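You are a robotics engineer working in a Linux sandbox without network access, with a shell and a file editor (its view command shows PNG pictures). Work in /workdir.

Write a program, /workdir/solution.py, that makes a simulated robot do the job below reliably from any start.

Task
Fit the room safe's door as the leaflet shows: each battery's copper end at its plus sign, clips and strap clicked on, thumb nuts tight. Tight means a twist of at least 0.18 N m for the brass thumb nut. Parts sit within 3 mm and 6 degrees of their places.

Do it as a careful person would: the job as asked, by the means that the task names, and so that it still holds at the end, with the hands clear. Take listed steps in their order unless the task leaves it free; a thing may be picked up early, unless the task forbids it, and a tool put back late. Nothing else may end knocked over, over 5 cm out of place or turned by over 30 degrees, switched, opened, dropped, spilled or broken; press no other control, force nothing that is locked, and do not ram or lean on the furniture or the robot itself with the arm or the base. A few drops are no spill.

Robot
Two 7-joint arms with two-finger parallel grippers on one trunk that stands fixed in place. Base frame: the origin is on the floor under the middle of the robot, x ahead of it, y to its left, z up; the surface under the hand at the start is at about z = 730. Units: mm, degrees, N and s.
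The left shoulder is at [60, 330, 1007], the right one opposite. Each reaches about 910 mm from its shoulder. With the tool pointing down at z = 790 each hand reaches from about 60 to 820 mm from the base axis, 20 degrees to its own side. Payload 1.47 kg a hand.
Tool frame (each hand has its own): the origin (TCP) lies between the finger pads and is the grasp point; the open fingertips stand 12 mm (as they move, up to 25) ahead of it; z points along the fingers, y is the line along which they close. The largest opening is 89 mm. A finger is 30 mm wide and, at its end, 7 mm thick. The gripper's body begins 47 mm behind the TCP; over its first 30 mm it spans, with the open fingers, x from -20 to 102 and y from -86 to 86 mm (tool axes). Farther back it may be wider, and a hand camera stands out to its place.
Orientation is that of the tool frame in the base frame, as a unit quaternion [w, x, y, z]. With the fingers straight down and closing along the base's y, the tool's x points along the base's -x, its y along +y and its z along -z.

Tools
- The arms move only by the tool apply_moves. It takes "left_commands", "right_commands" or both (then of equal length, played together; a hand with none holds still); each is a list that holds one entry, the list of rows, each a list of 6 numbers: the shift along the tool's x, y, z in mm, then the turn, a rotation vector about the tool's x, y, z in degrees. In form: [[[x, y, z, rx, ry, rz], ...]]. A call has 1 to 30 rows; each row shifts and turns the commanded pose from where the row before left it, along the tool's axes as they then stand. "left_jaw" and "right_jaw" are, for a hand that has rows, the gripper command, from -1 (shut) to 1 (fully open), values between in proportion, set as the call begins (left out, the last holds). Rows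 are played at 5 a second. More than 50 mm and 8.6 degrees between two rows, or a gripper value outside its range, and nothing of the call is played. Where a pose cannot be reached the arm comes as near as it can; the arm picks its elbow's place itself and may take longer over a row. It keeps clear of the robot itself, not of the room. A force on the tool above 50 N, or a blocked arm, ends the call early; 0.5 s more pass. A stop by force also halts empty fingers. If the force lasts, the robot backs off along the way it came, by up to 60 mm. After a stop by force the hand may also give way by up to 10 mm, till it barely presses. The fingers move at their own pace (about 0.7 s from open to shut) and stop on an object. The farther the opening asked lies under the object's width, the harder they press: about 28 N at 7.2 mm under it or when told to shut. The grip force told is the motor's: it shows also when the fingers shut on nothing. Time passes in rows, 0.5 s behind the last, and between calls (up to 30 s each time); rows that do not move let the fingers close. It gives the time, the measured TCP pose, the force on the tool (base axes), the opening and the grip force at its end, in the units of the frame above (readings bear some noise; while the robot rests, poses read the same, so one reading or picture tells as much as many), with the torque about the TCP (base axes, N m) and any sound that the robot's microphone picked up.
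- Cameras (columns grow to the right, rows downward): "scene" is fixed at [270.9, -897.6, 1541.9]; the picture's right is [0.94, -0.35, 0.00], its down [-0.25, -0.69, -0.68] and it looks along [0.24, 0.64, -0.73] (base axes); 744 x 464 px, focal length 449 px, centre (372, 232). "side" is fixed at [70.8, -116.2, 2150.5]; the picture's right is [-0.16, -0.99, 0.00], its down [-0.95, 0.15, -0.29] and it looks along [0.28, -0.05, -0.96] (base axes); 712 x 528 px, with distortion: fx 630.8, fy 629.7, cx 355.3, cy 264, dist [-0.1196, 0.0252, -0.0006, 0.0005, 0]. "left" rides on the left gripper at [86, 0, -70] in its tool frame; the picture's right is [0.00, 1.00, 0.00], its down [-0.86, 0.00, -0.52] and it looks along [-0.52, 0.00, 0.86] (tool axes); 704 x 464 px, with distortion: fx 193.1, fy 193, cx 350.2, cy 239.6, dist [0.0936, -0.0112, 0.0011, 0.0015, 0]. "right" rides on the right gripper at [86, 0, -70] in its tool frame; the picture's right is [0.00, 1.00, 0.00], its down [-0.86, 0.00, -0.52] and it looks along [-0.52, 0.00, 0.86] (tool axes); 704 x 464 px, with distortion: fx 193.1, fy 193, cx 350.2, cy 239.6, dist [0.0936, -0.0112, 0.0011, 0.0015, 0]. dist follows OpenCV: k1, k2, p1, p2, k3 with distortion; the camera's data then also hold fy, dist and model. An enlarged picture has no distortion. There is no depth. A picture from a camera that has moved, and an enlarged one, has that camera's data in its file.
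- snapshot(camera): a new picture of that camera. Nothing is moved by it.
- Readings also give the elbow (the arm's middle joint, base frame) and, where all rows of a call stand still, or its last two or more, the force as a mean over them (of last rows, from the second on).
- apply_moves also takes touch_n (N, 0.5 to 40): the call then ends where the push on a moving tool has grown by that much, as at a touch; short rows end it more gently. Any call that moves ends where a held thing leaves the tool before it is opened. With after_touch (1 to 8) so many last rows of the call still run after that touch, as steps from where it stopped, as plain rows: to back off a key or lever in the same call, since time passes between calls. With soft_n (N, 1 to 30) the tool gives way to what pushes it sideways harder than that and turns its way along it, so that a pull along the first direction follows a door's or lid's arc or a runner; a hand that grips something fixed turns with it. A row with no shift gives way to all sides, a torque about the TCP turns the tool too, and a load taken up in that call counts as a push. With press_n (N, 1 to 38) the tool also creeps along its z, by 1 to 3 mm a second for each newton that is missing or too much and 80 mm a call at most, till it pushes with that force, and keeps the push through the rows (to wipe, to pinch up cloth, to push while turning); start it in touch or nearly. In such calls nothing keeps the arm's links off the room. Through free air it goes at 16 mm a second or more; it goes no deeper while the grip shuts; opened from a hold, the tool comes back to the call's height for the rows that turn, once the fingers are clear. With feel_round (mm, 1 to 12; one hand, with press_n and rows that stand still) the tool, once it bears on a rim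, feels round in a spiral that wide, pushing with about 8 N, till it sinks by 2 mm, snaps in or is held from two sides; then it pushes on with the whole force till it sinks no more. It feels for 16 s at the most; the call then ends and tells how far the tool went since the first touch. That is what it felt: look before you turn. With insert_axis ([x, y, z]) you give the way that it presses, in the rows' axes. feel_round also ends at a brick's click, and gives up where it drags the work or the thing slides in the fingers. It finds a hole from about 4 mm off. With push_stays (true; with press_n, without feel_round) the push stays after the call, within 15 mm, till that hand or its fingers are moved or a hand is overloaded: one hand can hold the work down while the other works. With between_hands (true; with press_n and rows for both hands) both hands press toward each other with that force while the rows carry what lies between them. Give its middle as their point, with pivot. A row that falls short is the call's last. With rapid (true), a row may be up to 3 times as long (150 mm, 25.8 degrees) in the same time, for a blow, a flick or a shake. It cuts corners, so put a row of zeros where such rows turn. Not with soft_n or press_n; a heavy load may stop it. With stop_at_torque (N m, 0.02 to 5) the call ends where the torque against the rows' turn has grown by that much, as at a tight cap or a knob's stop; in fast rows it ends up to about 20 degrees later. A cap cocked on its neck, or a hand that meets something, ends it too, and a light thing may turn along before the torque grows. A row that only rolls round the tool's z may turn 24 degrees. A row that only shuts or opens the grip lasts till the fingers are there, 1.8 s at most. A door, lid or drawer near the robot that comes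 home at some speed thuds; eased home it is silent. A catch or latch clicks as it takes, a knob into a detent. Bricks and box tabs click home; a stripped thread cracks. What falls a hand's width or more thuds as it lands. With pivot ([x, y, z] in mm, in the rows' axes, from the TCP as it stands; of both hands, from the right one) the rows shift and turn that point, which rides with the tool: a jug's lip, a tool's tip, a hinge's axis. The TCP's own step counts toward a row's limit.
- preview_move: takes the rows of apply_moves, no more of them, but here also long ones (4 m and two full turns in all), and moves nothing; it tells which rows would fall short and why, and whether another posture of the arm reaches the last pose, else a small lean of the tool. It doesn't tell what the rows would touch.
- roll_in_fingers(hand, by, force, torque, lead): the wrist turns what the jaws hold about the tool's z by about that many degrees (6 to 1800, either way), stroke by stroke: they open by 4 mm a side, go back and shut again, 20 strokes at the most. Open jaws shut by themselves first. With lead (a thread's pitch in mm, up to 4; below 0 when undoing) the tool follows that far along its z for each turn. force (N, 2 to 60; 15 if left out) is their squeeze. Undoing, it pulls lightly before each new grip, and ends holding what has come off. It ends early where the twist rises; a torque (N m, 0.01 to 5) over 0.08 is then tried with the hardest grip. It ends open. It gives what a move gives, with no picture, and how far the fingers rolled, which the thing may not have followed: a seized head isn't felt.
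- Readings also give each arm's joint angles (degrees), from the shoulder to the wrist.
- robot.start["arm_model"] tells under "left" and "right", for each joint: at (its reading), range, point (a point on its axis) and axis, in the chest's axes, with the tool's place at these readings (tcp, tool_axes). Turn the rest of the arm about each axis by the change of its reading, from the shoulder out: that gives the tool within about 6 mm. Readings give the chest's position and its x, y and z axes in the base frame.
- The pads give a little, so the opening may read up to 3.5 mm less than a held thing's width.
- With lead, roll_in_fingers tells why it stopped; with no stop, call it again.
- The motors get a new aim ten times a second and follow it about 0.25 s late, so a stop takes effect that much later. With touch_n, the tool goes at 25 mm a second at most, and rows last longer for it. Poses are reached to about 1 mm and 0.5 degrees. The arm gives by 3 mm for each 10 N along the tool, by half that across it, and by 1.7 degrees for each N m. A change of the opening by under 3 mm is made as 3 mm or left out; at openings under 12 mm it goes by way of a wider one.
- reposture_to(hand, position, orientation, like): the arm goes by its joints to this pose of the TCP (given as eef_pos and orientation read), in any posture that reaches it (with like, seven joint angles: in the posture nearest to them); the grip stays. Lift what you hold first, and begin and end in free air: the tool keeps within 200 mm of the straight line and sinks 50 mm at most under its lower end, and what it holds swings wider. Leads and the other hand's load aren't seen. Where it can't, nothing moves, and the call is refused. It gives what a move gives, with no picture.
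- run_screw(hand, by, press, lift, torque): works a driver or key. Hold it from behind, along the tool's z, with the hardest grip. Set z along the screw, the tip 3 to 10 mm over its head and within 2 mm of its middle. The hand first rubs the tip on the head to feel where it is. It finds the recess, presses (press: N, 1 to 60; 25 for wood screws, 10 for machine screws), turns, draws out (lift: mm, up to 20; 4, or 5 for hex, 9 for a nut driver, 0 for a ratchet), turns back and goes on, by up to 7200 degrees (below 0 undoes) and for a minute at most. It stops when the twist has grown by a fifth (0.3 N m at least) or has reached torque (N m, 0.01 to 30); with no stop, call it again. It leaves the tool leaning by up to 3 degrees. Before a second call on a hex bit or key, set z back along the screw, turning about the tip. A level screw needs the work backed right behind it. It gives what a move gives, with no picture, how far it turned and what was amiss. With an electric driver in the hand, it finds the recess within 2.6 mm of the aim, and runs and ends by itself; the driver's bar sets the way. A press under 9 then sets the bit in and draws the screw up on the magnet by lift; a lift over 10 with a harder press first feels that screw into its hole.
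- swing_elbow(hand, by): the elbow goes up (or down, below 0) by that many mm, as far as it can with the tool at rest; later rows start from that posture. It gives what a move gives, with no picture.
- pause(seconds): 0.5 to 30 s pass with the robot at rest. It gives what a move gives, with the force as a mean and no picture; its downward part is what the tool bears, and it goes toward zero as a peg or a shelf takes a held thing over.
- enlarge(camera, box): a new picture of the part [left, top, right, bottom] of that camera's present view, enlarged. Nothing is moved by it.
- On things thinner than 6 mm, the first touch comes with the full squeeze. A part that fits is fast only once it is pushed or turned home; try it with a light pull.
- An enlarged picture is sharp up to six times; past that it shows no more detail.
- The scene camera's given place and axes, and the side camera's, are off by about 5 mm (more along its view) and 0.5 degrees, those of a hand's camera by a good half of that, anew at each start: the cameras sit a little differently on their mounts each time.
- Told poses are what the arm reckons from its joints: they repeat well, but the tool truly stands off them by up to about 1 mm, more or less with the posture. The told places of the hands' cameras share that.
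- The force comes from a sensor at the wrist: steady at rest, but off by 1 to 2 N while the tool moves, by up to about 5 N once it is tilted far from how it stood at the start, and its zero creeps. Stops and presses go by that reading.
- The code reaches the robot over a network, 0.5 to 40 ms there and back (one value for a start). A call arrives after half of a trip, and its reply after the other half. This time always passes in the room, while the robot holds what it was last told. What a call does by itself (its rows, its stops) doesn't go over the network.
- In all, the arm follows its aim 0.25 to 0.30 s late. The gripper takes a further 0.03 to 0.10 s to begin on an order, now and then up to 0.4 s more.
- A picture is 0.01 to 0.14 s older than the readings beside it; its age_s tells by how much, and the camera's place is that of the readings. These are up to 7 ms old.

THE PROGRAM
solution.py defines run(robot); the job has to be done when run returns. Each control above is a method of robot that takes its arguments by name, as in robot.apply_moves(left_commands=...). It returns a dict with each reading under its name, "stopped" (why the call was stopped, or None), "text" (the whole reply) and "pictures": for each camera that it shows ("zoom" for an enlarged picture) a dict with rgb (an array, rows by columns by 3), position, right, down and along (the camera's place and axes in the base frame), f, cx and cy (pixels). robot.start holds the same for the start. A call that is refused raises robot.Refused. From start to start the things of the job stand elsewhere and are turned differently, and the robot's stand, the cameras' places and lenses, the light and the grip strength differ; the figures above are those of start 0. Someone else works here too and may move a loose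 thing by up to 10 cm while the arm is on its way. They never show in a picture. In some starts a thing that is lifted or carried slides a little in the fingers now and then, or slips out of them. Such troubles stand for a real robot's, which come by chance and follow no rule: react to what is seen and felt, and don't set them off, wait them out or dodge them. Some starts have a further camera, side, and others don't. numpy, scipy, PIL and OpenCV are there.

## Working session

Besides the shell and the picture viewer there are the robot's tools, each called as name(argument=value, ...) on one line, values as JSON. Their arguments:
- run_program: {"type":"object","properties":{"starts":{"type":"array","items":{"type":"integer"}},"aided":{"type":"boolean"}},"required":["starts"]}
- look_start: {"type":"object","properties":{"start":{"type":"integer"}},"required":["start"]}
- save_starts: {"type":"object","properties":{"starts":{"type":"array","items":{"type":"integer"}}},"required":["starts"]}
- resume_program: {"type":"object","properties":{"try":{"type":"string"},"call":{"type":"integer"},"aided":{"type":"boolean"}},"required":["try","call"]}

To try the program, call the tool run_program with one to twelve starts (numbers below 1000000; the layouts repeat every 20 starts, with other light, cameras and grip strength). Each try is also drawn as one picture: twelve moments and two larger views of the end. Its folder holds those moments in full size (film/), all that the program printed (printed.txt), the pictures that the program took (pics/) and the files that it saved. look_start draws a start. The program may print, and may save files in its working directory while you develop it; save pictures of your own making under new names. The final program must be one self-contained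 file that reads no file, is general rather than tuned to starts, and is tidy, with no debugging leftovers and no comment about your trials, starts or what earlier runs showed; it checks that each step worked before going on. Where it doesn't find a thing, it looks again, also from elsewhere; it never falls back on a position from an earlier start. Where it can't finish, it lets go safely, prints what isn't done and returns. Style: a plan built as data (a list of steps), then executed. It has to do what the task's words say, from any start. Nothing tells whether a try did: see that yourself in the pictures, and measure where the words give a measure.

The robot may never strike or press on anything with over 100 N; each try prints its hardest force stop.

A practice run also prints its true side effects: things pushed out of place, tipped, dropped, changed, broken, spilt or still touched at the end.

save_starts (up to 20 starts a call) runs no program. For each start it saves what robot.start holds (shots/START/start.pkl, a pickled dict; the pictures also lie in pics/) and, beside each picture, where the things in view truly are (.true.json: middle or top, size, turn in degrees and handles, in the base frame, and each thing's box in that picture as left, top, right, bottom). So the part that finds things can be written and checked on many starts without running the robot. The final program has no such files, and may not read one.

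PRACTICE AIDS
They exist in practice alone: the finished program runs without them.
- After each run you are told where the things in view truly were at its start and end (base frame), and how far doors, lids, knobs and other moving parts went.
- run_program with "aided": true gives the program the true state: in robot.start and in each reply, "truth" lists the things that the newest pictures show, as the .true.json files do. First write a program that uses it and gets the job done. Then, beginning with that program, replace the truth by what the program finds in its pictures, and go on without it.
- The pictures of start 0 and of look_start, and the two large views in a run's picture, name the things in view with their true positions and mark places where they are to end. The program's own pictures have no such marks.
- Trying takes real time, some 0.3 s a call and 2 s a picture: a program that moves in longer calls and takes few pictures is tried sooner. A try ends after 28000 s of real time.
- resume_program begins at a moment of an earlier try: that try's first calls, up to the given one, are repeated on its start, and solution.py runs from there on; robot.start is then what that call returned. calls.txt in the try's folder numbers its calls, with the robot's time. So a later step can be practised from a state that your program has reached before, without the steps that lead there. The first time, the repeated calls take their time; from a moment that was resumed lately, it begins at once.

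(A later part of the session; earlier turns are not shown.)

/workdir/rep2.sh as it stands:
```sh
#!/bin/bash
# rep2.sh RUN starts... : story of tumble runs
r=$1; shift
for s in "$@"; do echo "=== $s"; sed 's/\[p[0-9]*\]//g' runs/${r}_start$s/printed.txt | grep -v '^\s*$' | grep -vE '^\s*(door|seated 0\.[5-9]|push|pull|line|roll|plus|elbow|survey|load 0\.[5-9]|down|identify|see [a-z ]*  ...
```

run_program(starts=[4,5,6,7,9,10])

```text
start 4: the program ran to its end; ended at 949 s after 356 calls; force stops 0; side effects: none; picture: runs/019_start4/film.png
truly, at the start (base frame, mm): safe door middle [478.0, -225.0, 750.0], turned -84.0 degrees; locking bar middle [407.0, -493.0, 745.0], turned -168.0 degrees; locking bar middle [598.0, -569.0, 745.0], turned 118.0 degrees; yoke middle [439.0, -644.0, 738.0], turned -96.0 degrees; large gear middle [461.0, 44.0, 738.0], turned -77.0 degrees; small gear middle [336.0, -91.0, 738.0], turned -78.0 degrees; worm motor middle [659.0, 179.0, 740.0], turned 109.0 degrees; circuit board middle [369.0, 114.0, 739.0], turned -78.0 degrees; key barrel middle [444.0, 236.0, 743.0], turned -45.0 degrees; double-a battery middle [529.0, 74.0, 743.0], turned -97.0 degrees; double-a battery middle [459.0, -18.0, 737.0], turned -156.0 degrees; double-a battery middle [624.0, -23.0, 737.0], turned 20.0 degrees; double-a battery middle [721.0, 48.0, 737.0], turned 16.0 degrees; gear bridge middle [647.0, -175.0, 738.0], turned -11.0 degrees; guide clip middle [479.0, -549.0, 737.0], turned -56.0 degrees; guide clip middle [551.0, -487.0, 737.0], turned -105.0 degrees
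truly, at the end (base frame, mm): safe door middle [478.0, -225.0, 750.0], turned -84.0 degrees; locking bar middle [538.0, -338.0, 754.0], turned -84.0 degrees; locking bar middle [598.0, -569.0, 745.0], turned 118.0 degrees; yoke middle [439.0, -644.0, 738.0], turned -96.0 degrees; large gear middle [461.0, 44.0, 738.0], turned -77.0 degrees; small gear middle [336.0, -91.0, 738.0], turned -78.0 degrees; worm motor middle [512.0, -218.0, 745.0], turned -84.0 degrees; circuit board middle [367.0, 112.0, 739.0], turned -79.0 degrees; key barrel middle [444.0, 236.0, 743.0], turned -45.0 degrees; double-a battery middle [529.0, 74.0, 743.0], turned -97.0 degrees; double-a battery middle [459.0, -18.0, 737.0], turned -156.0 degrees; double-a battery middle [624.0, -23.0, 737.0], turned 20.0 degrees; double-a battery middle [721.0, 48.0, 737.0], turned 16.0 degrees; gear bridge middle [647.0, -175.0, 738.0], turned -11.0 degrees; guide clip middle [479.0, -549.0, 737.0], turned -56.0 degrees; guide clip middle [539.0, -348.0, 755.0], turned 96.0 degrees
12 [0.  0.1 0. ] [-0.7, -0.3, 2.3] 
  push 15 [0.  0.2 0. ] [-0.4, -0.4, 2.1] 
  push 18 [0.  0.3 0. ] [-0.6, -0.2, 2.6] 
  push 21 [-0.3  0.1 -1.2] [-2.6, 1.1, 3.5] heard: snap
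  pull stopped in row 4 (right hand): the force on the tool changed by as much as was asked; the commanded pose now lies on the row's line, as far along as the tool got [0. 0. 0.] [-0.9, 0.8, 0.9] heard: snap
  [p110]  door 0.8 [-0.31  0.15  0.05] [0.02 0.02 0.  ] 728.7
  seated 0.85 [0.04 0.17 1.49] [-1.24  0.05  0.2 ]
  [p111]  [p112]  door 0.82 [-0.36 -0.12  0.03] [0.01 0.03 0.01] 728.77
  seated 0.77 [ 0.22  0.3  -0.68] [-0.46 -0.82  0.18]
  door 0.83 [-0.01 -0.    0.03] [0.01 0.03 0.  ] 728.76
  seated 0.76 [-0.12 -0.06  0.74] [0.28 0.27 0.21]
  door 0.78 [-0.1   0.2   0.28] [-0.02  0.07  0.01] 729.01
  seated 0.68 [0.37 0.07 0.47] [ 0.17 -0.38  0.21]
  door 0.78 [ 0.   -0.   -0.03] [-0.01  0.08 -0.01] 729.09
  seated 0.98 [-0.02 -0.18  0.81] [0.01 0.27 0.22]
The safe's door is fitted.
MEM 291 MB cpu 492

start 5: the program ran to its end; ended at 554 s after 141 calls; force stops 0; side effects: none; picture: runs/019_start5/film.png
truly, at the start (base frame, mm): safe door middle [443.0, -283.0, 750.0], turned 106.0 degrees; locking bar middle [701.0, -540.0, 745.0], turned -20.0 degrees; locking bar middle [373.0, -558.0, 745.0], turned 73.0 degrees; yoke middle [473.0, -606.0, 738.0], turned 39.0 degrees; large gear middle [630.0, -257.0, 738.0], turned 1.0 degrees; small gear middle [735.0, 1.0, 738.0], turned -24.0 degrees; worm motor middle [397.0, 201.0, 740.0], turned -15.0 degrees; circuit board middle [546.0, 163.0, 739.0], turned -91.0 degrees; key barrel middle [421.0, -9.0, 743.0], turned 89.0 degrees; double-a battery middle [466.0, -75.0, 737.0], turned -180.0 degrees; double-a battery middle [504.0, 11.0, 743.0], turned -98.0 degrees; double-a battery middle [623.0, -117.0, 737.0], turned 13.0 degrees; double-a battery middle [633.0, 0.0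, 737.0], turned -105.0 degrees; gear bridge middle [560.0, -578.0, 738.0], turned -1.0 degrees; guide clip middle [352.0, -652.0, 737.0], turned -149.0 degrees; guide clip middle [438.0, -707.0, 737.0], turned 136.0 degrees
truly, at the end (base frame, mm): safe door middle [442.0, -283.0, 750.0], turned 106.0 degrees; locking bar middle [701.0, -540.0, 745.0], turned -20.0 degrees; locking bar middle [373.0, -558.0, 745.0], turned 73.0 degrees; yoke middle [473.0, -606.0, 738.0], turned 39.0 degrees; large gear middle [630.0, -257.0, 738.0], turned 1.0 degrees; small gear middle [735.0, 1.0, 738.0], turned -24.0 degrees; worm motor middle [397.0, 201.0, 740.0], turned -15.0 degrees; circuit board middle [546.0, 163.0, 739.0], turned -91.0 degrees; key barrel middle [421.0, -9.0, 743.0], turned 89.0 degrees; double-a battery middle [466.0, -75.0, 737.0], turned -180.0 degrees; double-a battery middle [504.0, 11.0, 743.0], turned -98.0 degrees; double-a battery middle [623.0, -117.0, 737.0], turned 13.0 degrees; double-a battery middle [633.0, 0.0, 737.0], turned -105.0 degrees; gear bridge middle [436.0, -260.0, 765.0], turned 106.0 degrees; guide clip middle [352.0, -652.0, 737.0], turned -149.0 degrees; guide clip middle [438.0, -707.0, 737.0], turned 136.0 degrees
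01
  [p41]  load 0.73 0.73 0.76 0 [0. 0. 0.] [ 0. -0. -0.] 24.1
  door 0.82 [ 0.06 -0.19 -0.01] [ 0.03 -0.01  0.01] 729.73
  line 0.93
  down [0.65 0.46 0.68] [0.4, 0.2, -0.4] 
  roll None 1100.0 [505.1, -238.6, 793.1] [64.1, 23.2, -52.4, 130.2, 29.4, 39.3, 175.1] 
  roll None 900.0 [505.3, -239.5, 791.0] [62.8, 23.1, -51.1, 130.2, 29.1, 38.9, 175.1] 
  roll the twist at the wrist rose to the torque asked for 146.0 [504.8, -239.3, 790.5] [52.5, 18.9, -40.5, 131.1, 20.6, 36.4, 137.1] 
  [p42]  door 0.77 [-0.55  0.41  0.2 ] [ 0.07  0.04 -0.04] 729.92
  seated 0.7 [ 0.2  -0.12  0.26] [ 0.25  0.46 -0.  ]
  [p43]  [p44]  door 0.82 [-0.61  0.57 -0.16] [ 0.04  0.01 -0.11] 729.69
  seated 0.58 [-0.63 -0.27  0.47] [-0.54  0.82  0.35]
  door 0.82 [-0.01  0.01  0.  ] [ 0.05  0.01 -0.01] 729.66
  seated 0.71 [-0.58  0.02 -0.03] [0.28 1.32 0.  ]
  door 0.8 [ 0.8  -0.13 -0.02] [0.04 0.01 0.03] 729.59
  seated 0.84 [ 0.09 -0.21 -0.39] [ 0.33 -0.13  0.  ]
The safe's door is fitted.
MEM 282 MB cpu 90

start 6: the program ran to its end; ended at 2058 s after 732 calls; force stops 6, the hardest at 60 N; side effects: none; picture: runs/019_start6/film.png
truly, at the start (base frame, mm): safe door middle [393.0, -159.0, 750.0], turned -90.0 degrees; locking bar middle [238.0, -215.0, 745.0], turned 88.0 degrees; locking bar middle [547.0, -524.0, 745.0], turned -79.0 degrees; yoke middle [300.0, -428.0, 738.0], turned -163.0 degrees; large gear middle [247.0, -29.0, 738.0], turned 110.0 degrees; small gear middle [342.0, 118.0, 738.0], turned -16.0 degrees; worm motor middle [364.0, 239.0, 740.0], turned -171.0 degrees; circuit board middle [272.0, 248.0, 739.0], turned -115.0 degrees; key barrel middle [229.0, -114.0, 743.0], turned -126.0 degrees; double-a battery middle [259.0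, 151.0, 737.0], turned -134.0 degrees; double-a battery middle [499.0, 51.0, 737.0], turned -7.0 degrees; double-a battery middle [635.0, 141.0, 737.0], turned 89.0 degrees; double-a battery middle [543.0, -1.0, 737.0], turned 55.0 degrees; gear bridge middle [395.0, -469.0, 738.0], turned 2.0 degrees; guide clip middle [326.0, -534.0, 737.0], turned -28.0 degrees; guide clip middle [353.0, -604.0, 737.0], turned 179.0 degrees
truly, at the end (base frame, mm): safe door middle [393.0, -159.0, 750.0], turned -90.0 degrees; locking bar middle [345.0, -278.0, 754.0], turned -90.0 degrees; locking bar middle [547.0, -524.0, 745.0], turned -79.0 degrees; yoke middle [394.0, -236.0, 760.0], turned -90.0 degrees; large gear middle [255.0, -47.0, 752.0], turned 73.0 degrees; small gear middle [360.0, -185.0, 745.0], turned -44.0 degrees; worm motor middle [364.0, 239.0, 740.0], turned -171.0 degrees; circuit board middle [272.0, 248.0, 739.0], turned -115.0 degrees; key barrel middle [229.0, -114.0, 743.0], turned -126.0 degrees; double-a battery middle [259.0, 151.0, 737.0], turned -134.0 degrees; double-a battery middle [499.0, 51.0, 737.0], turned -7.0 degrees; double-a battery middle [635.0, 141.0, 737.0], turned 89.0 degrees; double-a battery middle [543.0, -1.0, 737.0], turned 55.0 degrees; gear bridge middle [395.0, -469.0, 738.0], turned 2.0 degrees; guide clip middle [350.0, -544.0, 737.0], turned -7.0 degrees; guide clip middle [353.0, -604.0, 737.0], turned 179.0 degrees
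98.,  51.]), 0.83), ('circuit board', array([273., 249.]), 0.82), ('thumb nut', array([ 479., -467.]), 0.8), ('key barrel', array([ 226., -114.]), 0.8), ('battery', array([260., 152.]), 0.77), ('clip', array([ 351., -604.]), 0.76), ('locking bar', array([ 547., -522.]), 0.7), ('motor', array([364., 240.]), 0.61), ('clip', array([ 348., -543.]), 0.76), ('large gear', array([616.,  -5.]), 0.59)]
  [p238]  [p239]  [p240]  identify large gear [(0.05, array([634., -11., 736.]), 0), (0.04, array([627.,  -9., 738.]), 0), (0.04, array([634., -13., 732.]), 17)]
  [p241]  [p242]  identify large gear [(0.2, array([331., -63., 759.]), 69), (0.18, array([327., -54., 759.]), 77), (0.17, array([323., -63., 760.]), 84)]
  [p243]  [p244]  identify large gear [(0.09, array([ 485., -201.,  765.]), 82), (0.09, array([ 494., -201.,  757.]), 82), (0.08, array([ 494., -194.,  758.]), 82)]
large gear: no large gear is to be found
GIVE UP large gear
Not done: first locking bar, large gear
MEM 357 MB cpu 1348

start 7: the program ran to its end; ended at 1084 s after 434 calls; force stops 0; side effects: none; picture: runs/019_start7/film.png
truly, at the start (base frame, mm): safe door middle [440.0, -299.0, 750.0], turned 89.0 degrees; locking bar middle [363.0, -571.0, 745.0], turned -45.0 degrees; locking bar middle [319.0, -767.0, 745.0], turned -57.0 degrees; yoke middle [272.0, -412.0, 738.0], turned -5.0 degrees; large gear middle [342.0, -62.0, 738.0], turned -39.0 degrees; small gear middle [500.0, 110.0, 738.0], turned 113.0 degrees; worm motor middle [745.0, -15.0, 740.0], turned 50.0 degrees; circuit board middle [395.0, 67.0, 739.0], turned 27.0 degrees; key barrel middle [304.0, -280.0, 743.0], turned -101.0 degrees; double-a battery middle [409.0, -71.0, 737.0], turned 95.0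 degrees; double-a battery middle [507.0, -24.0, 743.0], turned -101.0 degrees; double-a battery middle [502.0, -101.0, 737.0], turned -167.0 degrees; double-a battery middle [594.0, -105.0, 737.0], turned -1.0 degrees; gear bridge middle [443.0, -597.0, 738.0], turned 2.0 degrees; guide clip middle [283.0, -575.0, 737.0], turned -144.0 degrees; guide clip middle [545.0, -717.0, 737.0], turned 108.0 degrees
truly, at the end (base frame, mm): safe door middle [440.0, -299.0, 750.0], turned 89.0 degrees; locking bar middle [363.0, -571.0, 745.0], turned -45.0 degrees; locking bar middle [395.0, -178.0, 754.0], turned 89.0 degrees; yoke middle [272.0, -412.0, 738.0], turned -5.0 degrees; large gear middle [342.0, -62.0, 738.0], turned -39.0 degrees; small gear middle [500.0, 110.0, 738.0], turned 113.0 degrees; worm motor middle [745.0, -15.0, 740.0], turned 50.0 degrees; circuit board middle [407.0, 18.0, 739.0], turned 153.0 degrees; key barrel middle [367.0, -344.0, 748.0], turned -103.0 degrees; double-a battery middle [409.0, -71.0, 737.0], turned 95.0 degrees; double-a battery middle [507.0, -24.0, 743.0], turned -101.0 degrees; double-a battery middle [502.0, -101.0, 737.0], turned -167.0 degrees; double-a battery middle [594.0, -105.0, 737.0], turned -1.0 degrees; gear bridge middle [443.0, -597.0, 738.0], turned 2.0 degrees; guide clip middle [395.0, -170.0, 755.0], turned -91.0 degrees; guide clip middle [545.0, -717.0, 737.0], turned 108.0 degrees
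2 [0.3 0.  0. ] [-0.4, 0.2, 1.1] 
  push 15 [0.4 0.1 0. ] [-0.5, -0.1, 1.3] 
  push 18 [0.5 0.2 0. ] [-0.7, 0.1, 1.8] 
  push 21 [-0.2  0.4 -1.2] [0.2, 0.0, 1.0] heard: snap
  pull stopped in row 2 (right hand): the force on the tool changed by as much as was asked; the commanded pose now lies on the row's line, as far along as the tool got [0.  0.1 0. ] [0.2, -0.1, 0.2] heard: snap
  [p138]  door 0.82 [-0.14  0.21 -0.08] [0.02 0.04 0.  ] 729.45
  seated 0.94 [ 0.14 -0.12  0.96] [ 0.1   0.04 -0.1 ]
  [p139]  [p140]  door 0.81 [-0.16  0.17 -0.07] [ 0.02  0.06 -0.01] 729.46
  seated 0.65 [ 1.34 -0.09  0.02] [0.11 0.42 0.3 ]
  door 0.81 [-0.01  0.01  0.07] [0.02 0.06 0.  ] 729.43
  seated 0.71 [ 0.08 -0.83  0.83] [-0.36 -0.24 -0.13]
  door 0.81 [-0.06 -0.06 -0.33] [0.01 0.06 0.02] 729.0
  seated 0.79 [ 0.31  0.13 -0.33] [-0.71 -0.29 -0.  ]
  door 0.81 [ 0.    0.01 -0.13] [0.01 0.06 0.  ] 728.95
  seated 0.93 [0.11 0.1  1.12] [-0.16  0.86 -0.01]
Not done: circuit board
MEM 284 MB cpu 533

start 9: the program ran to its end; ended at 691 s after 185 calls; force stops 0; side effects: none; picture: runs/019_start9/film.png
truly, at the start (base frame, mm): safe door middle [487.0, -172.0, 750.0], turned -89.0 degrees; locking bar middle [360.0, -279.0, 745.0], turned 93.0 degrees; locking bar middle [471.0, -523.0, 745.0], turned 46.0 degrees; yoke middle [582.0, -547.0, 738.0], turned 174.0 degrees; large gear middle [636.0, -67.0, 738.0], turned -171.0 degrees; small gear middle [574.0, 276.0, 738.0], turned 32.0 degrees; worm motor middle [345.0, -40.0, 740.0], turned 104.0 degrees; circuit board middle [353.0, 61.0, 739.0], turned -10.0 degrees; key barrel middle [368.0, 271.0, 743.0], turned 142.0 degrees; double-a battery middle [481.0, 127.0, 737.0], turned 57.0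 degrees; double-a battery middle [417.0, 149.0, 737.0], turned 117.0 degrees; double-a battery middle [684.0, 194.0, 737.0], turned 173.0 degrees; double-a battery middle [735.0, 175.0, 737.0], turned 87.0 degrees; gear bridge middle [759.0, -507.0, 738.0], turned 59.0 degrees; guide clip middle [503.0, -639.0, 737.0], turned 0.0 degrees; guide clip middle [336.0, -571.0, 737.0], turned -174.0 degrees
truly, at the end (base frame, mm): safe door middle [487.0, -172.0, 750.0], turned -89.0 degrees; locking bar middle [360.0, -279.0, 745.0], turned 93.0 degrees; locking bar middle [471.0, -523.0, 745.0], turned 46.0 degrees; yoke middle [582.0, -547.0, 738.0], turned 174.0 degrees; large gear middle [636.0, -67.0, 738.0], turned -171.0 degrees; small gear middle [574.0, 276.0, 738.0], turned 32.0 degrees; worm motor middle [345.0, -40.0, 740.0], turned 104.0 degrees; circuit board middle [353.0, 61.0, 739.0], turned -10.0 degrees; key barrel middle [368.0, 271.0, 743.0], turned 142.0 degrees; double-a battery middle [481.0, 127.0, 737.0], turned 57.0 degrees; double-a battery middle [417.0, 149.0, 737.0], turned 117.0 degrees; double-a battery middle [684.0, 194.0, 737.0], turned 173.0 degrees; double-a battery middle [735.0, 175.0, 737.0], turned 87.0 degrees; gear bridge middle [486.0, -197.0, 765.0], turned 91.0 degrees; guide clip middle [503.0, -639.0, 737.0], turned 0.0 degrees; guide clip middle [336.0, -571.0, 737.0], turned -174.0 degrees
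57]  load 0.78 0.77 0.78 0 [0. 0. 0.] [-0. -0.  0.] 24.0
  door 0.82 [-0.12 -0.23  0.02] [-0.01  0.01  0.03] 729.61
  line 0.54
  down [ 0.31 -0.18 -0.35] [-0.4, 0.1, 0.8] 
  roll None 1110.0 [415.9, -197.1, 793.8] [-71.5, -49.1, 92.8, 142.2, 64.6, 57.5, 153.7] 
  roll None 900.0 [415.1, -197.5, 792.7] [-70.8, -48.3, 92.9, 143.0, 64.8, 55.9, 154.1] 
  roll the twist at the wrist rose to the torque asked for 146.0 [415.0, -197.7, 793.9] [-71.3, -40.0, 94.3, 143.6, 58.0, 49.4, 111.9] 
  [p58]  door 0.88 [-0.95 -0.6   0.23] [-0.02 -0.01  0.03] 729.85
  seated 0.7 [ 0.29 -0.12  0.66] [ 0.3   0.24 -0.  ]
  [p59]  [p60]  door 0.82 [0.22 0.17 0.13] [-0.01  0.01 -0.02] 730.01
  seated 0.71 [-0.82  0.27  0.84] [-0.65 -0.34  0.29]
  door 0.8 [ 0.25  0.03 -0.08] [-0.    0.05 -0.05] 729.92
  seated 0.73 [-0.1   0.05  0.45] [-0.19 -0.83  0.  ]
  door 0.83 [-0.23 -0.02  0.04] [-0.01  0.01  0.04] 730.04
  seated 0.83 [0.16 0.04 0.36] [-0.31 -0.02  0.  ]
The safe's door is fitted.
MEM 286 MB cpu 179

start 10: the program ran to its end; ended at 815 s after 307 calls; force stops 0; side effects: none; picture: runs/019_start10/film.png
truly, at the start (base frame, mm): safe door middle [518.0, -248.0, 750.0], turned -101.0 degrees; locking bar middle [412.0, -491.0, 745.0], turned 141.0 degrees; locking bar middle [348.0, -339.0, 745.0], turned -66.0 degrees; yoke middle [506.0, -654.0, 738.0], turned 44.0 degrees; large gear middle [397.0, 16.0, 738.0], turned 167.0 degrees; small gear middle [349.0, 164.0, 738.0], turned 62.0 degrees; worm motor middle [339.0, -210.0, 740.0], turned 153.0 degrees; circuit board middle [482.0, 156.0, 739.0], turned 102.0 degrees; key barrel middle [592.0, -43.0, 743.0], turned -92.0 degrees; double-a battery middle [524.0, 53.0, 743.0], turned -90.0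 degrees; double-a battery middle [557.0, 53.0, 743.0], turned -90.0 degrees; double-a battery middle [727.0, 135.0, 737.0], turned -15.0 degrees; double-a battery middle [662.0, -30.0, 737.0], turned -114.0 degrees; gear bridge middle [714.0, -587.0, 738.0], turned -28.0 degrees; guide clip middle [350.0, -630.0, 737.0], turned 72.0 degrees; guide clip middle [416.0, -702.0, 737.0], turned -129.0 degrees
truly, at the end (base frame, mm): safe door middle [515.0, -248.0, 750.0], turned -102.0 degrees; locking bar middle [537.0, -375.0, 754.0], turned -101.0 degrees; locking bar middle [443.0, -356.0, 754.0], turned -102.0 degrees; yoke middle [499.0, -324.0, 765.0], turned 78.0 degrees; large gear middle [445.0, 7.0, 752.0], turned -116.0 degrees; small gear middle [477.0, -266.0, 745.0], turned 17.0 degrees; worm motor middle [339.0, -210.0, 740.0], turned 153.0 degrees; circuit board middle [482.0, 156.0, 739.0], turned 102.0 degrees; key barrel middle [592.0, -43.0, 743.0], turned -92.0 degrees; double-a battery middle [524.0, 53.0, 743.0], turned -90.0 degrees; double-a battery middle [557.0, 53.0, 743.0], turned -90.0 degrees; double-a battery middle [727.0, 135.0, 737.0], turned -15.0 degrees; double-a battery middle [662.0, -30.0, 737.0], turned -114.0 degrees; gear bridge middle [714.0, -587.0, 738.0], turned -28.0 degrees; guide clip middle [350.0, -630.0, 737.0], turned 72.0 degrees; guide clip middle [416.0, -702.0, 737.0], turned -129.0 degrees
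el', array([591., -43.]), 0.82), ('strap', array([719.,  34.]), 0.82), ('clip', array([ 415., -701.]), 0.77), ('battery', array([662., -30.]), 0.76), ('clip', array([ 349., -630.]), 0.74), ('battery', array([524.,  53.]), 0.7), ('battery', array([557.,  54.]), 0.69), ('gear bridge', array([ 713., -584.]), 0.68), ('motor', array([ 339., -209.]), 0.46), ('large gear', array([ 702., -243.]), 0.44)]
  [p101]  [p102]  [p103]  identify large gear [(0.08, array([ 700., -246.,  762.]), 68), (0.08, array([ 694., -247.,  757.]), 112), (0.07, array([ 692., -251.,  763.]), 125)]
  [p104]  [p105]  identify large gear [(0.2, array([ 498., -146.,  763.]), 95), (0.2, array([ 496., -142.,  760.]), 93), (0.18, array([ 475., -131.,  761.]), 90)]
  [p106]  [p107]  identify large gear [(0.1, array([ 539., -353.,  785.]), 90), (0.1, array([ 539., -354.,  781.]), 90), (0.1, array([ 538., -359.,  782.]), 90)]
large gear: no large gear is to be found
GIVE UP large gear
Not done: large gear
MEM 350 MB cpu 491
```

```bash
cd /workdir; ./rep2.sh 019 4 5 6 | awk '!/^ *load/ || ++n<6'
```

```text
=== 4
STEP first locking bar 8.9
TUMBLE locking bar right 18 0 tilt 78.0 drop 44
FOUND locking bar 0.65 [ 406.1 -502. 737.64] tilt 90
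first locking bar: there is no way to take the locking bar
STEP first locking bar 108.4
FOUND locking bar 0.65 [ 406.24 -501.97 737.94] tilt 90
 ferry right 18 90 5 126.0 [ 414.35 -505.31 753.86] 35.0 pick 40.0 put 55.0
 unwind [3.7, 15.2, -36.3, 97.1, -170.7, -70.9, 175.1] [178.8, -353.1, 1278.9] [409.8, -498.5, 991.9]
FOUND locking bar 0.62 [ 416.19 -483.89 737.94] tilt 90
 ferry right 18 90 5 127.1 [ 414.35 -485.31 753.86] 35.0 pick 40.0 put 55.0
 load 0.42 0.48 0.47 0 [-0. 0. -0.] [ 0. -0. 0.] 18.0
 unwind [17.3, 15.1, -49.2, 99.9, -167.8, -70.3, 174.9] [176.1, -335.1, 1281.0] [409.8, -478.7, 991.1]
FOUND locking bar 0.68 [ 412.79 -472.79 743.9 ] tilt 0
 direct right 18 0 14 3.2 [ 537.14 -338.1 738.24] 0.0 pick 0.0 put 0.0
 load 0.48 0.49 0.46 0 [ 0. -0. 0.] [-0. 0. 0.] 18.0
STEP first clip 394.9
TUMBLE clip right 15.3 60 tilt 120.0 drop 56
FOUND clip 0.77 [ 539.68 -458.31 737.03] tilt 180
 ferry right 33.6 170 14 410.9 [ 535.19 -453.74 743.44] 115.0 pick 10.0 put 55.0
FOUND clip 0.77 [ 534.8 -453. 737.04] tilt 90
 ferry right 33.6 70 14 78.6 [ 538.13 -438.68 731.98] 15.0 pick 20.0 put 55.0
FOUND clip 0.73 [ 535.68 -437.79 737.63] tilt 0
 direct right 33.6 0 14 2.9 [ 538.09 -347.67 746.52] 0.0 pick 0.0 put 0.0
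STEP motor 641.8
TUMBLE motor left 24 0 tilt 78.0 drop 44
FOUND motor 0.54 [514.44 109.02 739.55] tilt 0
 direct right 24 0 14 3.2 [ 511.55 -217.19 733.83] 0.0 pick 0.0 put 0.0
STEP battery strap 741.9
TUMBLE strap left 18 0 tilt 78.0 drop 43
FOUND strap 1.02 [383.12 92.55 742.98] tilt 177
 ferry left 18 130 9 187.5 [444.63 105.83 773.93] 68.0 pick 47.0 put 63.0
 load 0.43 0.48 0.64 0 [ 0. -0. 0.] [ 0. -0. -0.] 18.0
 gone large gear [460.67 44.43 738.36] [0.11453849239491395]
FOUND strap 0.72 [464.54 127.67 736.72] tilt 0
 direct right 18 0 14 0.8 [ 467.38 -120.94 743.72] 0.0 pick 0.0 put 0.0
The safe's door is fitted.
=== 5
STEP gear bridge 8.5
 direct right 12 0 14 1.2 [ 434.63 -258.42 757.03] 0.0 pick 0.0 put 0.0
STEP first thumb nut 79.9
TUMBLE thumb nut right 25.2 60 tilt 120.0 drop 58
FOUND thumb nut 0.74 [ 550.7 -430.97 738.17] tilt 0
 direct right 25.2 0 5 5.7 [ 365.6 -278.54 767.08] 0.0 pick 0.0 put 0.0
STEP second thumb nut 319.2
TUMBLE thumb nut right 25.2 60 tilt 120.0 drop 58
FOUND thumb nut 0.72 [ 565.28 -659.49 737.75] tilt 0
 direct right 25.2 0 14 0.4 [ 503.75 -238.92 767.07] 0.0 pick 0.0 put 0.0
The safe's door is fitted.
=== 6
STEP first locking bar 9.6
TUMBLE locking bar left 18 10 tilt 78.0 drop 45
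 gone large gear [245.09 -29.89 738.36] [0.0921142, 0.07647958648247166]
 gone small gear [340.09 116.32 738.83] [0.22805803866569982]
FOUND locking bar 0.59 [277.73 32.38 737.99] tilt 90
 ferry right 18 90 5 126.8 [284.27 60.01 753.86] 35.0 pick 40.0 put 55.0
 missed [-4.21 -0.09 1.95] [-5.56 9.28 2.93] RJ: [-135.7, -67.6, 174.6, 55.5, -140.8, -94.6, 122.1] | right_elbow: [272.0, -131.0, 1070.0] | right hand out of reach, appr
 missed [-3.94 -0.63 2.52] [-5.59 9.24 2.86] RJ: [-135.6, -67.6, 174.5, 55.6, -140.6, -94.6, 122.0] | right_elbow: [271.0, -130.0, 1070.1] | right hand out of reach, appr
 unwind [-135.6, -67.6, 174.5, 55.6, -140.6, -94.6, 122.0] [271.0, -130.0, 1070.1] [292.5, 66.7, 832.3]
first locking bar: reposture_to was refused (it found no way there; nothing moved)
STEP first locking bar 185.3
 missed [ -9.53 -60.76 -54.33] [-7.19 10.12 2.87] RJ: [-135.6, -57.8, 175.1, 63.9, -141.3, -94.5, 123.3] | right_elbow: [260.0, -140.0, 1118.8] | right hand out of reach,
 missed [ -9.05 -54.89 -48.07] [-6.93 9.36 2.26] RJ: [-135.1, -59.3, 174.8, 63.1, -141.2, -94.8, 122.4] | right_elbow: [261.1, -136.9, 1112.0] | right hand out of reach, 
 unwind [-135.1, -59.3, 174.8, 63.1, -141.2, -94.8, 122.4] [261.1, -136.9, 1112.0] [283.4, 61.8, 877.1]
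first locking bar: reposture_to was refused (it found no way there; nothing moved)
STEP first locking bar 191.8
 missed [-12.13 -76.77 -55.06] [-7.19 9.46 2.3 ] RJ: [-135.1, -54.8, 175.4, 67.0, -141.8, -94.5, 122.9] | right_elbow: [253.9, -142.8, 1132.9] | right hand out of reach, 
 missed [-11.92 -68.85 -46.49] [-6.18 8.81 2.54] RJ: [-134.6, -56.6, 174.9, 66.4, -141.5, -94.7, 122.4] | right_elbow: [255.1, -139.0, 1124.2] | right hand out of reach, 
 unwind [-134.6, -56.6, 174.9, 66.4, -141.5, -94.7, 122.4] [255.1, -139.0, 1124.2] [274.4, 58.0, 887.6]
first locking bar: reposture_to was refused (it found no way there; nothing moved)
STEP first locking bar 197.1
 missed [-4.93 35.88 33.49] [-0.31 0.56 0.26] RJ: [-133.5, -51.3, 173.0, 70.4, -140.4, -95.3, 122.5] | right_elbow: [245.0, -145.1, 1149.2] | right hand out of reach, app
 missed [-5.55 32.48 31.21] [-0.31 0.56 0.26] RJ: [-134.8, -50.6, 175.3, 70.7, -141.7, -94.8, 123.5] | right_elbow: [245.9, -149.1, 1153.0] | right hand out of reach, app
 unwind [-134.8, -50.6, 175.3, 70.7, -141.7, -94.8, 123.5] [245.9, -149.1, 1153.0] [269.3, 53.7, 921.6]
first locking bar: reposture_to was refused (it found no way there; nothing moved)
STEP first locking bar 199.8
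 missed [-4.66 29.17 27.62] [-0.58 0.07 -0.06] RJ: [-134.4, -49.5, 174.9, 71.5, -141.8, -94.7, 123.5] | right_elbow: [242.8, -150.0, 1157.9] | right hand out of reach, ap
 missed [-4.17 25.31 24.47] [-0.61 0.04 -0.14] RJ: [-134.2, -49.0, 174.6, 71.4, -141.6, -95.2, 123.7] | right_elbow: [242.0, -149.8, 1160.1] | right hand out of reach, ap
 unwind [-134.2, -49.0, 174.6, 71.4, -141.6, -95.2, 123.7] [242.0, -149.8, 1160.1] [267.6, 52.6, 931.5]
first locking bar: reposture_to was refused (it found no way there; nothing moved)
STEP first locking bar 202.3
 missed [-3.42 21.66 21.39] [-0.08 0.8 -0. ] RJ: [-134.3, -47.8, 174.4, 72.8, -141.1, -94.8, 123.4] | right_elbow: [239.9, -153.1, 1165.2] | right hand out of reach, appr
 missed [-3.23 18.59 19.13] [-0.08 0.8 -0. ] RJ: [-134.0, -47.4, 174.2, 72.8, -141.0, -95.2, 123.6] | right_elbow: [238.0, -153.0, 1167.0] | right hand out of reach, appr
 unwind [-134.0, -47.4, 174.2, 72.8, -141.0, -95.2, 123.6] [238.0, -153.0, 1167.0] [265.9, 51.6, 940.1]
first locking bar: reposture_to was refused (it found no way there; nothing moved)
STEP first locking bar 204.8
 missed [-3.22 13.01 13.32] [-0.45 0.35 0.17] RJ: [-133.7, -45.7, 173.5, 74.0, -140.8, -95.0, 123.9] | right_elbow: [233.9, -155.9, 1174.0] | right hand out of reach, app
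 missed [-3.16 10.41 12.29] [-0.45 0.35 0.17] RJ: [-133.5, -45.4, 173.4, 74.2, -140.7, -95.2, 124.0] | right_elbow: [233.1, -155.9, 1176.0] | right hand out of reach, app
 unwind [-133.5, -45.4, 173.4, 74.2, -140.7, -95.2, 124.0] [233.1, -155.9, 1176.0] [263.7, 50.1, 950.7]
first locking bar: reposture_to was refused (it found no way there; nothing moved)
STEP first locking bar 207.3
 missed [-2.48 5.69 7.12] [0. 0. 0.] RJ: [-133.2, -44.4, 173.0, 74.6, -140.5, -95.7, 124.3] | right_elbow: [231.1, -158.0, 1180.0] | right hand out of reach, approached a
 missed [-2.31 3.21 5.23] [-0.62 0.76 -0.11] RJ: [-133.5, -43.3, 173.3, 75.6, -140.5, -94.9, 124.2] | right_elbow: [229.0, -161.1, 1183.9] | right hand out of reach, appr
 unwind [-133.5, -43.3, 173.3, 75.6, -140.5, -94.9, 124.2] [229.0, -161.1, 1183.9] [261.9, 48.5, 960.8]
first locking bar: reposture_to was refused (it found no way there; nothing moved)
STEP first locking bar 209.7
 missed [-42.21 -62.05 15.7 ] [ 6.87 -0.35 -15.56] RJ: [-173.9, 5.9, 155.8, 106.1, -175.6, -79.7, 170.6] | right_elbow: [80.1, -349.8, 1303.1] | right hand out of reach, 
 missed [-38.26 -55.95 14.2 ] [ 6.78 -0.21 -14.06] RJ: [-174.1, 5.4, 154.7, 105.4, -175.5, -80.0, 170.7] | right_elbow: [82.0, -350.1, 1303.1] | right hand out of reach, 
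 unwind [-174.1, 5.4, 154.7, 105.4, -175.5, -80.0, 170.7] [82.0, -350.1, 1303.1] [349.2, -413.0, 1072.7]
first locking bar: reposture_to was refused (it found no way there; nothing moved)
GIVE UP first locking bar
STEP second locking bar 237.9
 direct right 18 0 14 2.7 [ 343.33 -278.43 738.99] 0.0 pick 0.0 put 0.0
STEP yoke 286.4
TUMBLE yoke right 14 40 tilt 110.0 drop 0
 gone clip [ 324.9 -533.8 737.73] [0.074068286, 0.036873356]
FOUND yoke 0.75 [ 338.75 -485.78 738.53] tilt 0
 direct right 14 0 14 1.9 [ 393.01 -236.77 755.78] 0.0 pick 0.0 put 0.0
STEP small gear 381.1
NO TUMBLE
 direct right 13.3 0 14 0.2 [ 358.77 -184.46 736.23] 0.0 pick 0.0 put 0.0
STEP large gear 399.7
TUMBLE large gear right 47.45 30 tilt 100.0 drop 14
 large gear: the right arm didn't get there (stopped in row 8 (right hand): the force on the tool passed its limit at 50 N (the readings are from after the stop); the com
STEP large gear 590.8
 large gear: the right arm didn't get there (stopped in row 7 (right hand): the force on the tool passed its limit at 50 N (the readings are from after the stop); the com
STEP large gear 754.7
 large gear: the right arm didn't get there (stopped in row 6 (right hand): the force on the tool passed its limit at 56 N (the readings are from after the stop); the com
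STEP large gear 922.0
 missed [-0.67 5.22 2.81] [ 0.41 -0.73 0.36] RJ: [25.1, 24.9, -17.8, 85.7, 7.0, 70.2, -19.8] | right_elbow: [219.0, -272.9, 1252.0] | right joints allow a turn about the 
 large gear: the right arm didn't get there (stopped in row 6 (right hand): the force on the tool passed its limit at 57 N (the readings are from after the stop); the com
STEP large gear 1163.3
 missed [ 0.26 0.31 -5.89] [ 0.27 -0.24 0.41] RJ: [51.0, -28.3, 4.5, 148.1, 2.7, 60.5, -6.0] | right_elbow: [-2.0, -399.8, 1290.0] | right joints allow a turn about the t
 large gear: the right arm didn't get there (stopped in row 8 (right hand): the force on the tool passed its limit at 60 N (the readings are from after the stop); the com
STEP large gear 1327.0
 large gear: the right hand has met something
STEP large gear 1544.8
 large gear: the right arm didn't get there (stopped in row 8 (right hand): the force on the tool passed its limit at 50 N (the readings are from after the stop); the com
STEP large gear 1742.9
large gear: no large gear is to be found
GIVE UP large gear
Not done: first locking bar, large gear
```

```bash
cd /workdir && ./rep2.sh 019 7 9 10
```

```text
=== 7
STEP first locking bar 8.1
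 direct right 18 0 14 2.3 [ 394.59 -180.31 738.55] 0.0 pick 0.0 put 0.0
 load 0.41 0.41 0.53 0 [0. 0. 0.] [ 0. 0. -0.] 17.9
 felt [-0.31 2.74 1.71] [0.8, -0.3, -2.2] ['time: 85.2', 'the right tool went since the first touch: [-0.4, 2.9, -5.4]', 'stopped in row 3 (right hand): it sank and bears
STEP first clip 87.7
TUMBLE clip right 33.6 50 tilt 50.0 drop 0
FOUND clip 0.75 [ 294.14 -580.63 739.03] tilt 90
 ferry right 33.6 80 14 76.8 [ 289.11 -579.09 733.23] 25.0 pick 10.0 put 55.0
FOUND clip 0.77 [ 284.66 -580.07 737.72] tilt 0
 direct right 33.6 0 14 2.9 [ 395.89 -171.31 747.37] 0.0 pick 0.0 put 0.0
STEP key barrel 248.0
NO TUMBLE
 direct right 21.7 0 14 4.2 [ 366.78 -345.98 734.45] 0.0 pick 0.0 put 0.0
STEP circuit board 265.3
TUMBLE circuit board right 16 50 tilt 85.0 drop 0
FOUND circuit board 0.58 [419.41 62.77 738.94] tilt 180
 ferry left 44 140 14 201.1 [412.36 69.37 757.25] 70.0 pick 40.0 put 70.0
circuit board: the fingers didn't close on the circuit board
STEP circuit board 361.4
circuit board: no circuit board is to be found
STEP circuit board 591.3
circuit board: no circuit board is to be found
GIVE UP circuit board
STEP battery strap 845.0
TUMBLE strap right 18 40 tilt 110.0 drop 0
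FOUND strap 0.61 [463.59 42.42 748.13] tilt 169
 ferry left 18 120 9 149.6 [436.78 25.33 773.09] 65.0 pick 52.0 put 55.0
 load 0.42 0.51 0.64 0 [ 0. -0. 0.] [-0. -0. 0.] 17.9
battery strap: something lies where the strap was to go
STEP battery strap 951.1
 load 0.41 0.49 0.63 0 [0. 0. 0.] [0. 0. 0.] 17.9
battery strap: there is no place for the strap
STEP battery strap 969.1
 load 0.37 0.43 0.52 0 [-0. 0. -0.] [0. 0. 0.] 17.9
battery strap: there is no place for the strap
STEP battery strap 996.2
 load 0.02 0.02 0.09 0 [ 0. -0. 0.] [-0. 0. -0.] 88.8
 direct right 18 0 14 0.5 [ 435.23 -404.79 744.49] 0.0 pick 0.0 put 0.0
Not done: circuit board
=== 9
STEP gear bridge 9.3
 direct right 12 10 14 23.2 [ 486.88 -198.86 756.89] 0.0 pick 10.0 put 10.0
STEP first thumb nut 81.7
TUMBLE thumb nut right 25.2 60 tilt 120.0 drop 58
FOUND thumb nut 0.77 [ 501.13 -309.84 742.71] tilt 1
 direct right 25.2 0 9 4.0 [ 559. -197.39 766.75] 0.0 pick 1.0 put 0.0
STEP second thumb nut 319.5
TUMBLE thumb nut right 25.2 60 tilt 120.0 drop 58
FOUND thumb nut 0.73 [ 509.08 -446.56 737.39] tilt 180
 ferry right 25.2 160 14 426.8 [ 515.73 -434.74 745.69] 105.0 pick 20.0 put 55.0
FOUND thumb nut 0.7 [ 516.29 -439.61 743.35] tilt 90
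 ferry right 25.2 60 14 70.6 [ 521.71 -434.74 730.52] 5.0 pick 30.0 put 55.0
FOUND thumb nut 0.75 [ 520.92 -434.91 737.05] tilt 0
 direct right 25.2 0 14 0.6 [ 414.37 -198.3 767.35] 0.0 pick 0.0 put 0.0
The safe's door is fitted.
=== 10
STEP first locking bar 9.1
TUMBLE locking bar right 18 0 tilt 78.0 drop 44
first locking bar: there is no free way
STEP first locking bar 71.1
 direct right 18 0 14 2.9 [ 541.67 -374.78 738.64] 0.0 pick 0.0 put 0.0
STEP second locking bar 107.6
 direct right 18 0 14 3.5 [ 447.37 -355.51 738.35] 0.0 pick 0.0 put 0.0
 load 0.45 0.47 0.58 0 [-0. 0. 0.] [-0. 0. -0.] 17.9
 load 0.43 0.44 0.52 0 [ 0. -0. 0.] [ 0. -0. -0.] 17.9
 felt [-5.99 -2.53 -0.04] [0.4, 0.1, -1.8] ['time: 130.0', 'the right tool went since the first touch: [-6.2, -2.0, 0.1]', 'stopped in row 3 (right hand): it sank and bea
STEP yoke 132.5
TUMBLE yoke right 14 60 tilt 110.0 drop 0
FOUND yoke 0.81 [ 534.26 -627.37 739.17] tilt 180
 ferry right 21.4 120 14 181.6 [ 528.08 -632.27 785.2 ] 67.0 pick 60.0 put 53.0
FOUND yoke 0.7 [ 553.45 -606.14 739.33] tilt 0
 direct right 14 0 14 1.7 [ 500.76 -321.81 757.05] 0.0 pick 0.0 put 0.0
 felt [ 0.31 -0.86 -0.94] [-0.7, 0.2, 1.0] ['time: 302.9', 'the right tool went since the first touch: [-0.6, 0.1, -13.3]', 'stopped in row 3 (right hand): it sank and be
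STEP small gear 305.4
NO TUMBLE
 direct right 13.3 0 14 0.1 [ 477.16 -265.28 736.44] 0.0 pick 0.0 put 0.0
STEP large gear 326.5
TUMBLE large gear left 47.45 30 tilt 100.0 drop 14
large gear: no large gear is to be found
STEP large gear 558.7
large gear: no large gear is to be found
GIVE UP large gear
Not done: large gear
```

```bash
cd /workdir && grep -n -B4 "passed its limit" runs/019_start6/printed.txt | cut -c1-210 | head -24; head -3 runs/019_start6/calls.txt; grep -n -i "force\|stop" runs/019_start6/calls.txt | head; ls runs/019_start6 | grep -v '^p[0-9]'
```

```text
130-  [p59]  [p60]  [p61]  [p62]  [p63]  [p64]survey [('door', array([ 391., -159.]), 0.71), ('leaflet', array([ 699., -191.]), 0.81), ('battery rack', array([469., 101.]), 0.7), ('strap', array([385., 165.]), 
131-  [p65]  [p66]  identify large gear [(0.25, array([329., -54., 758.]), 90), (0.18, array([324., -53., 759.]), 86), (0.15, array([327., -33., 755.]), 91)]
132-  [p67]  [p68]  identify large gear [(0.08, array([ 489., -198.,  763.]), 80), (0.07, array([ 485., -200.,  767.]), 82), (0.07, array([ 485., -206.,  768.]), 82)]
133-  [p69]  [p70]  [p71]  [p72]  [p73]  [p74]  [p75]survey [('door', array([ 392., -160.]), 0.71), ('leaflet', array([256., 270.]), 0.66), ('battery rack', array([469., 101.]), 0.7), ('strap', array([385., 165
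134:  [p76]large gear: the right arm didn't get there (stopped in row 8 (right hand): the force on the tool passed its limit at 50 N (the readings are from after the stop); the commanded pose is now the measure
--
137-  [p79]  [p80]  [p81]  [p82]  [p83]  [p84]survey [('door', array([ 391., -159.]), 0.71), ('leaflet', array([ 715., -157.]), 0.83), ('battery rack', array([469., 101.]), 0.7), ('strap', array([385., 165.]), 
138-  [p85]  [p86]  identify large gear [(0.22, array([330., -54., 758.]), 90), (0.18, array([331., -41., 761.]), 73), (0.13, array([329., -51., 757.]), 104)]
139-  [p87]  [p88]  identify large gear [(0.08, array([ 494., -203.,  758.]), 82), (0.08, array([ 494., -205.,  759.]), 82), (0.07, array([ 485., -203.,  766.]), 82)]
140-  [p89]  [p90]  [p91]  [p92]  [p93]  [p94]  [p95]survey [('door', array([ 392., -160.]), 0.71), ('leaflet', array([256., 253.]), 0.56), ('battery rack', array([469., 101.]), 0.7), ('strap', array([385., 165
141:  [p96]large gear: the right arm didn't get there (stopped in row 7 (right hand): the force on the tool passed its limit at 50 N (the readings are from after the stop); the commanded pose is now the measure
--
144-  [p99]  [p100]  [p101]  [p102]  [p103]  [p104]survey [('door', array([ 391., -159.]), 0.71), ('leaflet', array([ 715., -128.]), 0.82), ('battery rack', array([469., 101.]), 0.7), ('strap', array([385., 165
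145-  [p105]  [p106]  identify large gear [(0.25, array([323., -54., 758.]), 90), (0.25, array([330., -54., 758.]), 90), (0.18, array([325., -62., 762.]), 86)]
146-  [p107]  [p108]  identify large gear [(0.09, array([ 493., -199.,  756.]), 82), (0.08, array([ 494., -204.,  758.]), 82), (0.08, array([ 493., -196.,  757.]), 82)]
147-  [p109]  [p110]  [p111]  [p112]  [p113]  [p114]  [p115]survey [('door', array([ 392., -160.]), 0.71), ('leaflet', array([256., 272.]), 0.64), ('battery rack', array([469., 101.]), 0.7), ('strap', array([38
148:  [p116]large gear: the right arm didn't get there (stopped in row 6 (right hand): the force on the tool passed its limit at 56 N (the readings are from after the stop); the commanded pose is now the measur
--
154-  [p131]  [p132]  [p133]  identify large gear [(0.09, array([ 605., -283.,  766.]), 69), (0.07, array([ 599., -291.,  754.]), 69), (0.07, array([ 599., -295.,  754.]), 69)]
155-  [p134]  [p135]  identify large gear [(0.15, array([325., -70., 761.]), 87), (0.13, array([331., -70., 761.]), 92), (0.12, array([328., -34., 756.]), 90)]
156-  [p136]  [p137]  identify large gear [(0.09, array([ 354., -278.,  765.]), 83), (0.08, array([ 493., -202.,  756.]), 82), (0.08, array([ 353., -285.,  766.]), 86)]
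157-  [p138]  [p139]  [p140]  [p141]  [p142]  [p143]  [p144]survey [('door', array([ 392., -160.]), 0.71), ('leaflet', array([256., 288.]), 0.67), ('battery rack', array([469., 101.]), 0.7), ('strap', array([38
158:  [p145]large gear: the right arm didn't get there (stopped in row 6 (right hand): the force on the tool passed its limit at 57 N (the readings are from after the stop); the commanded pose is now the measur
--
1 1.0 s apply_moves
2 4.7 s reposture_to
3 5.9 s apply_moves
calls.txt
film
film.png
log.pkl
pics
printed.txt
solution.py
```

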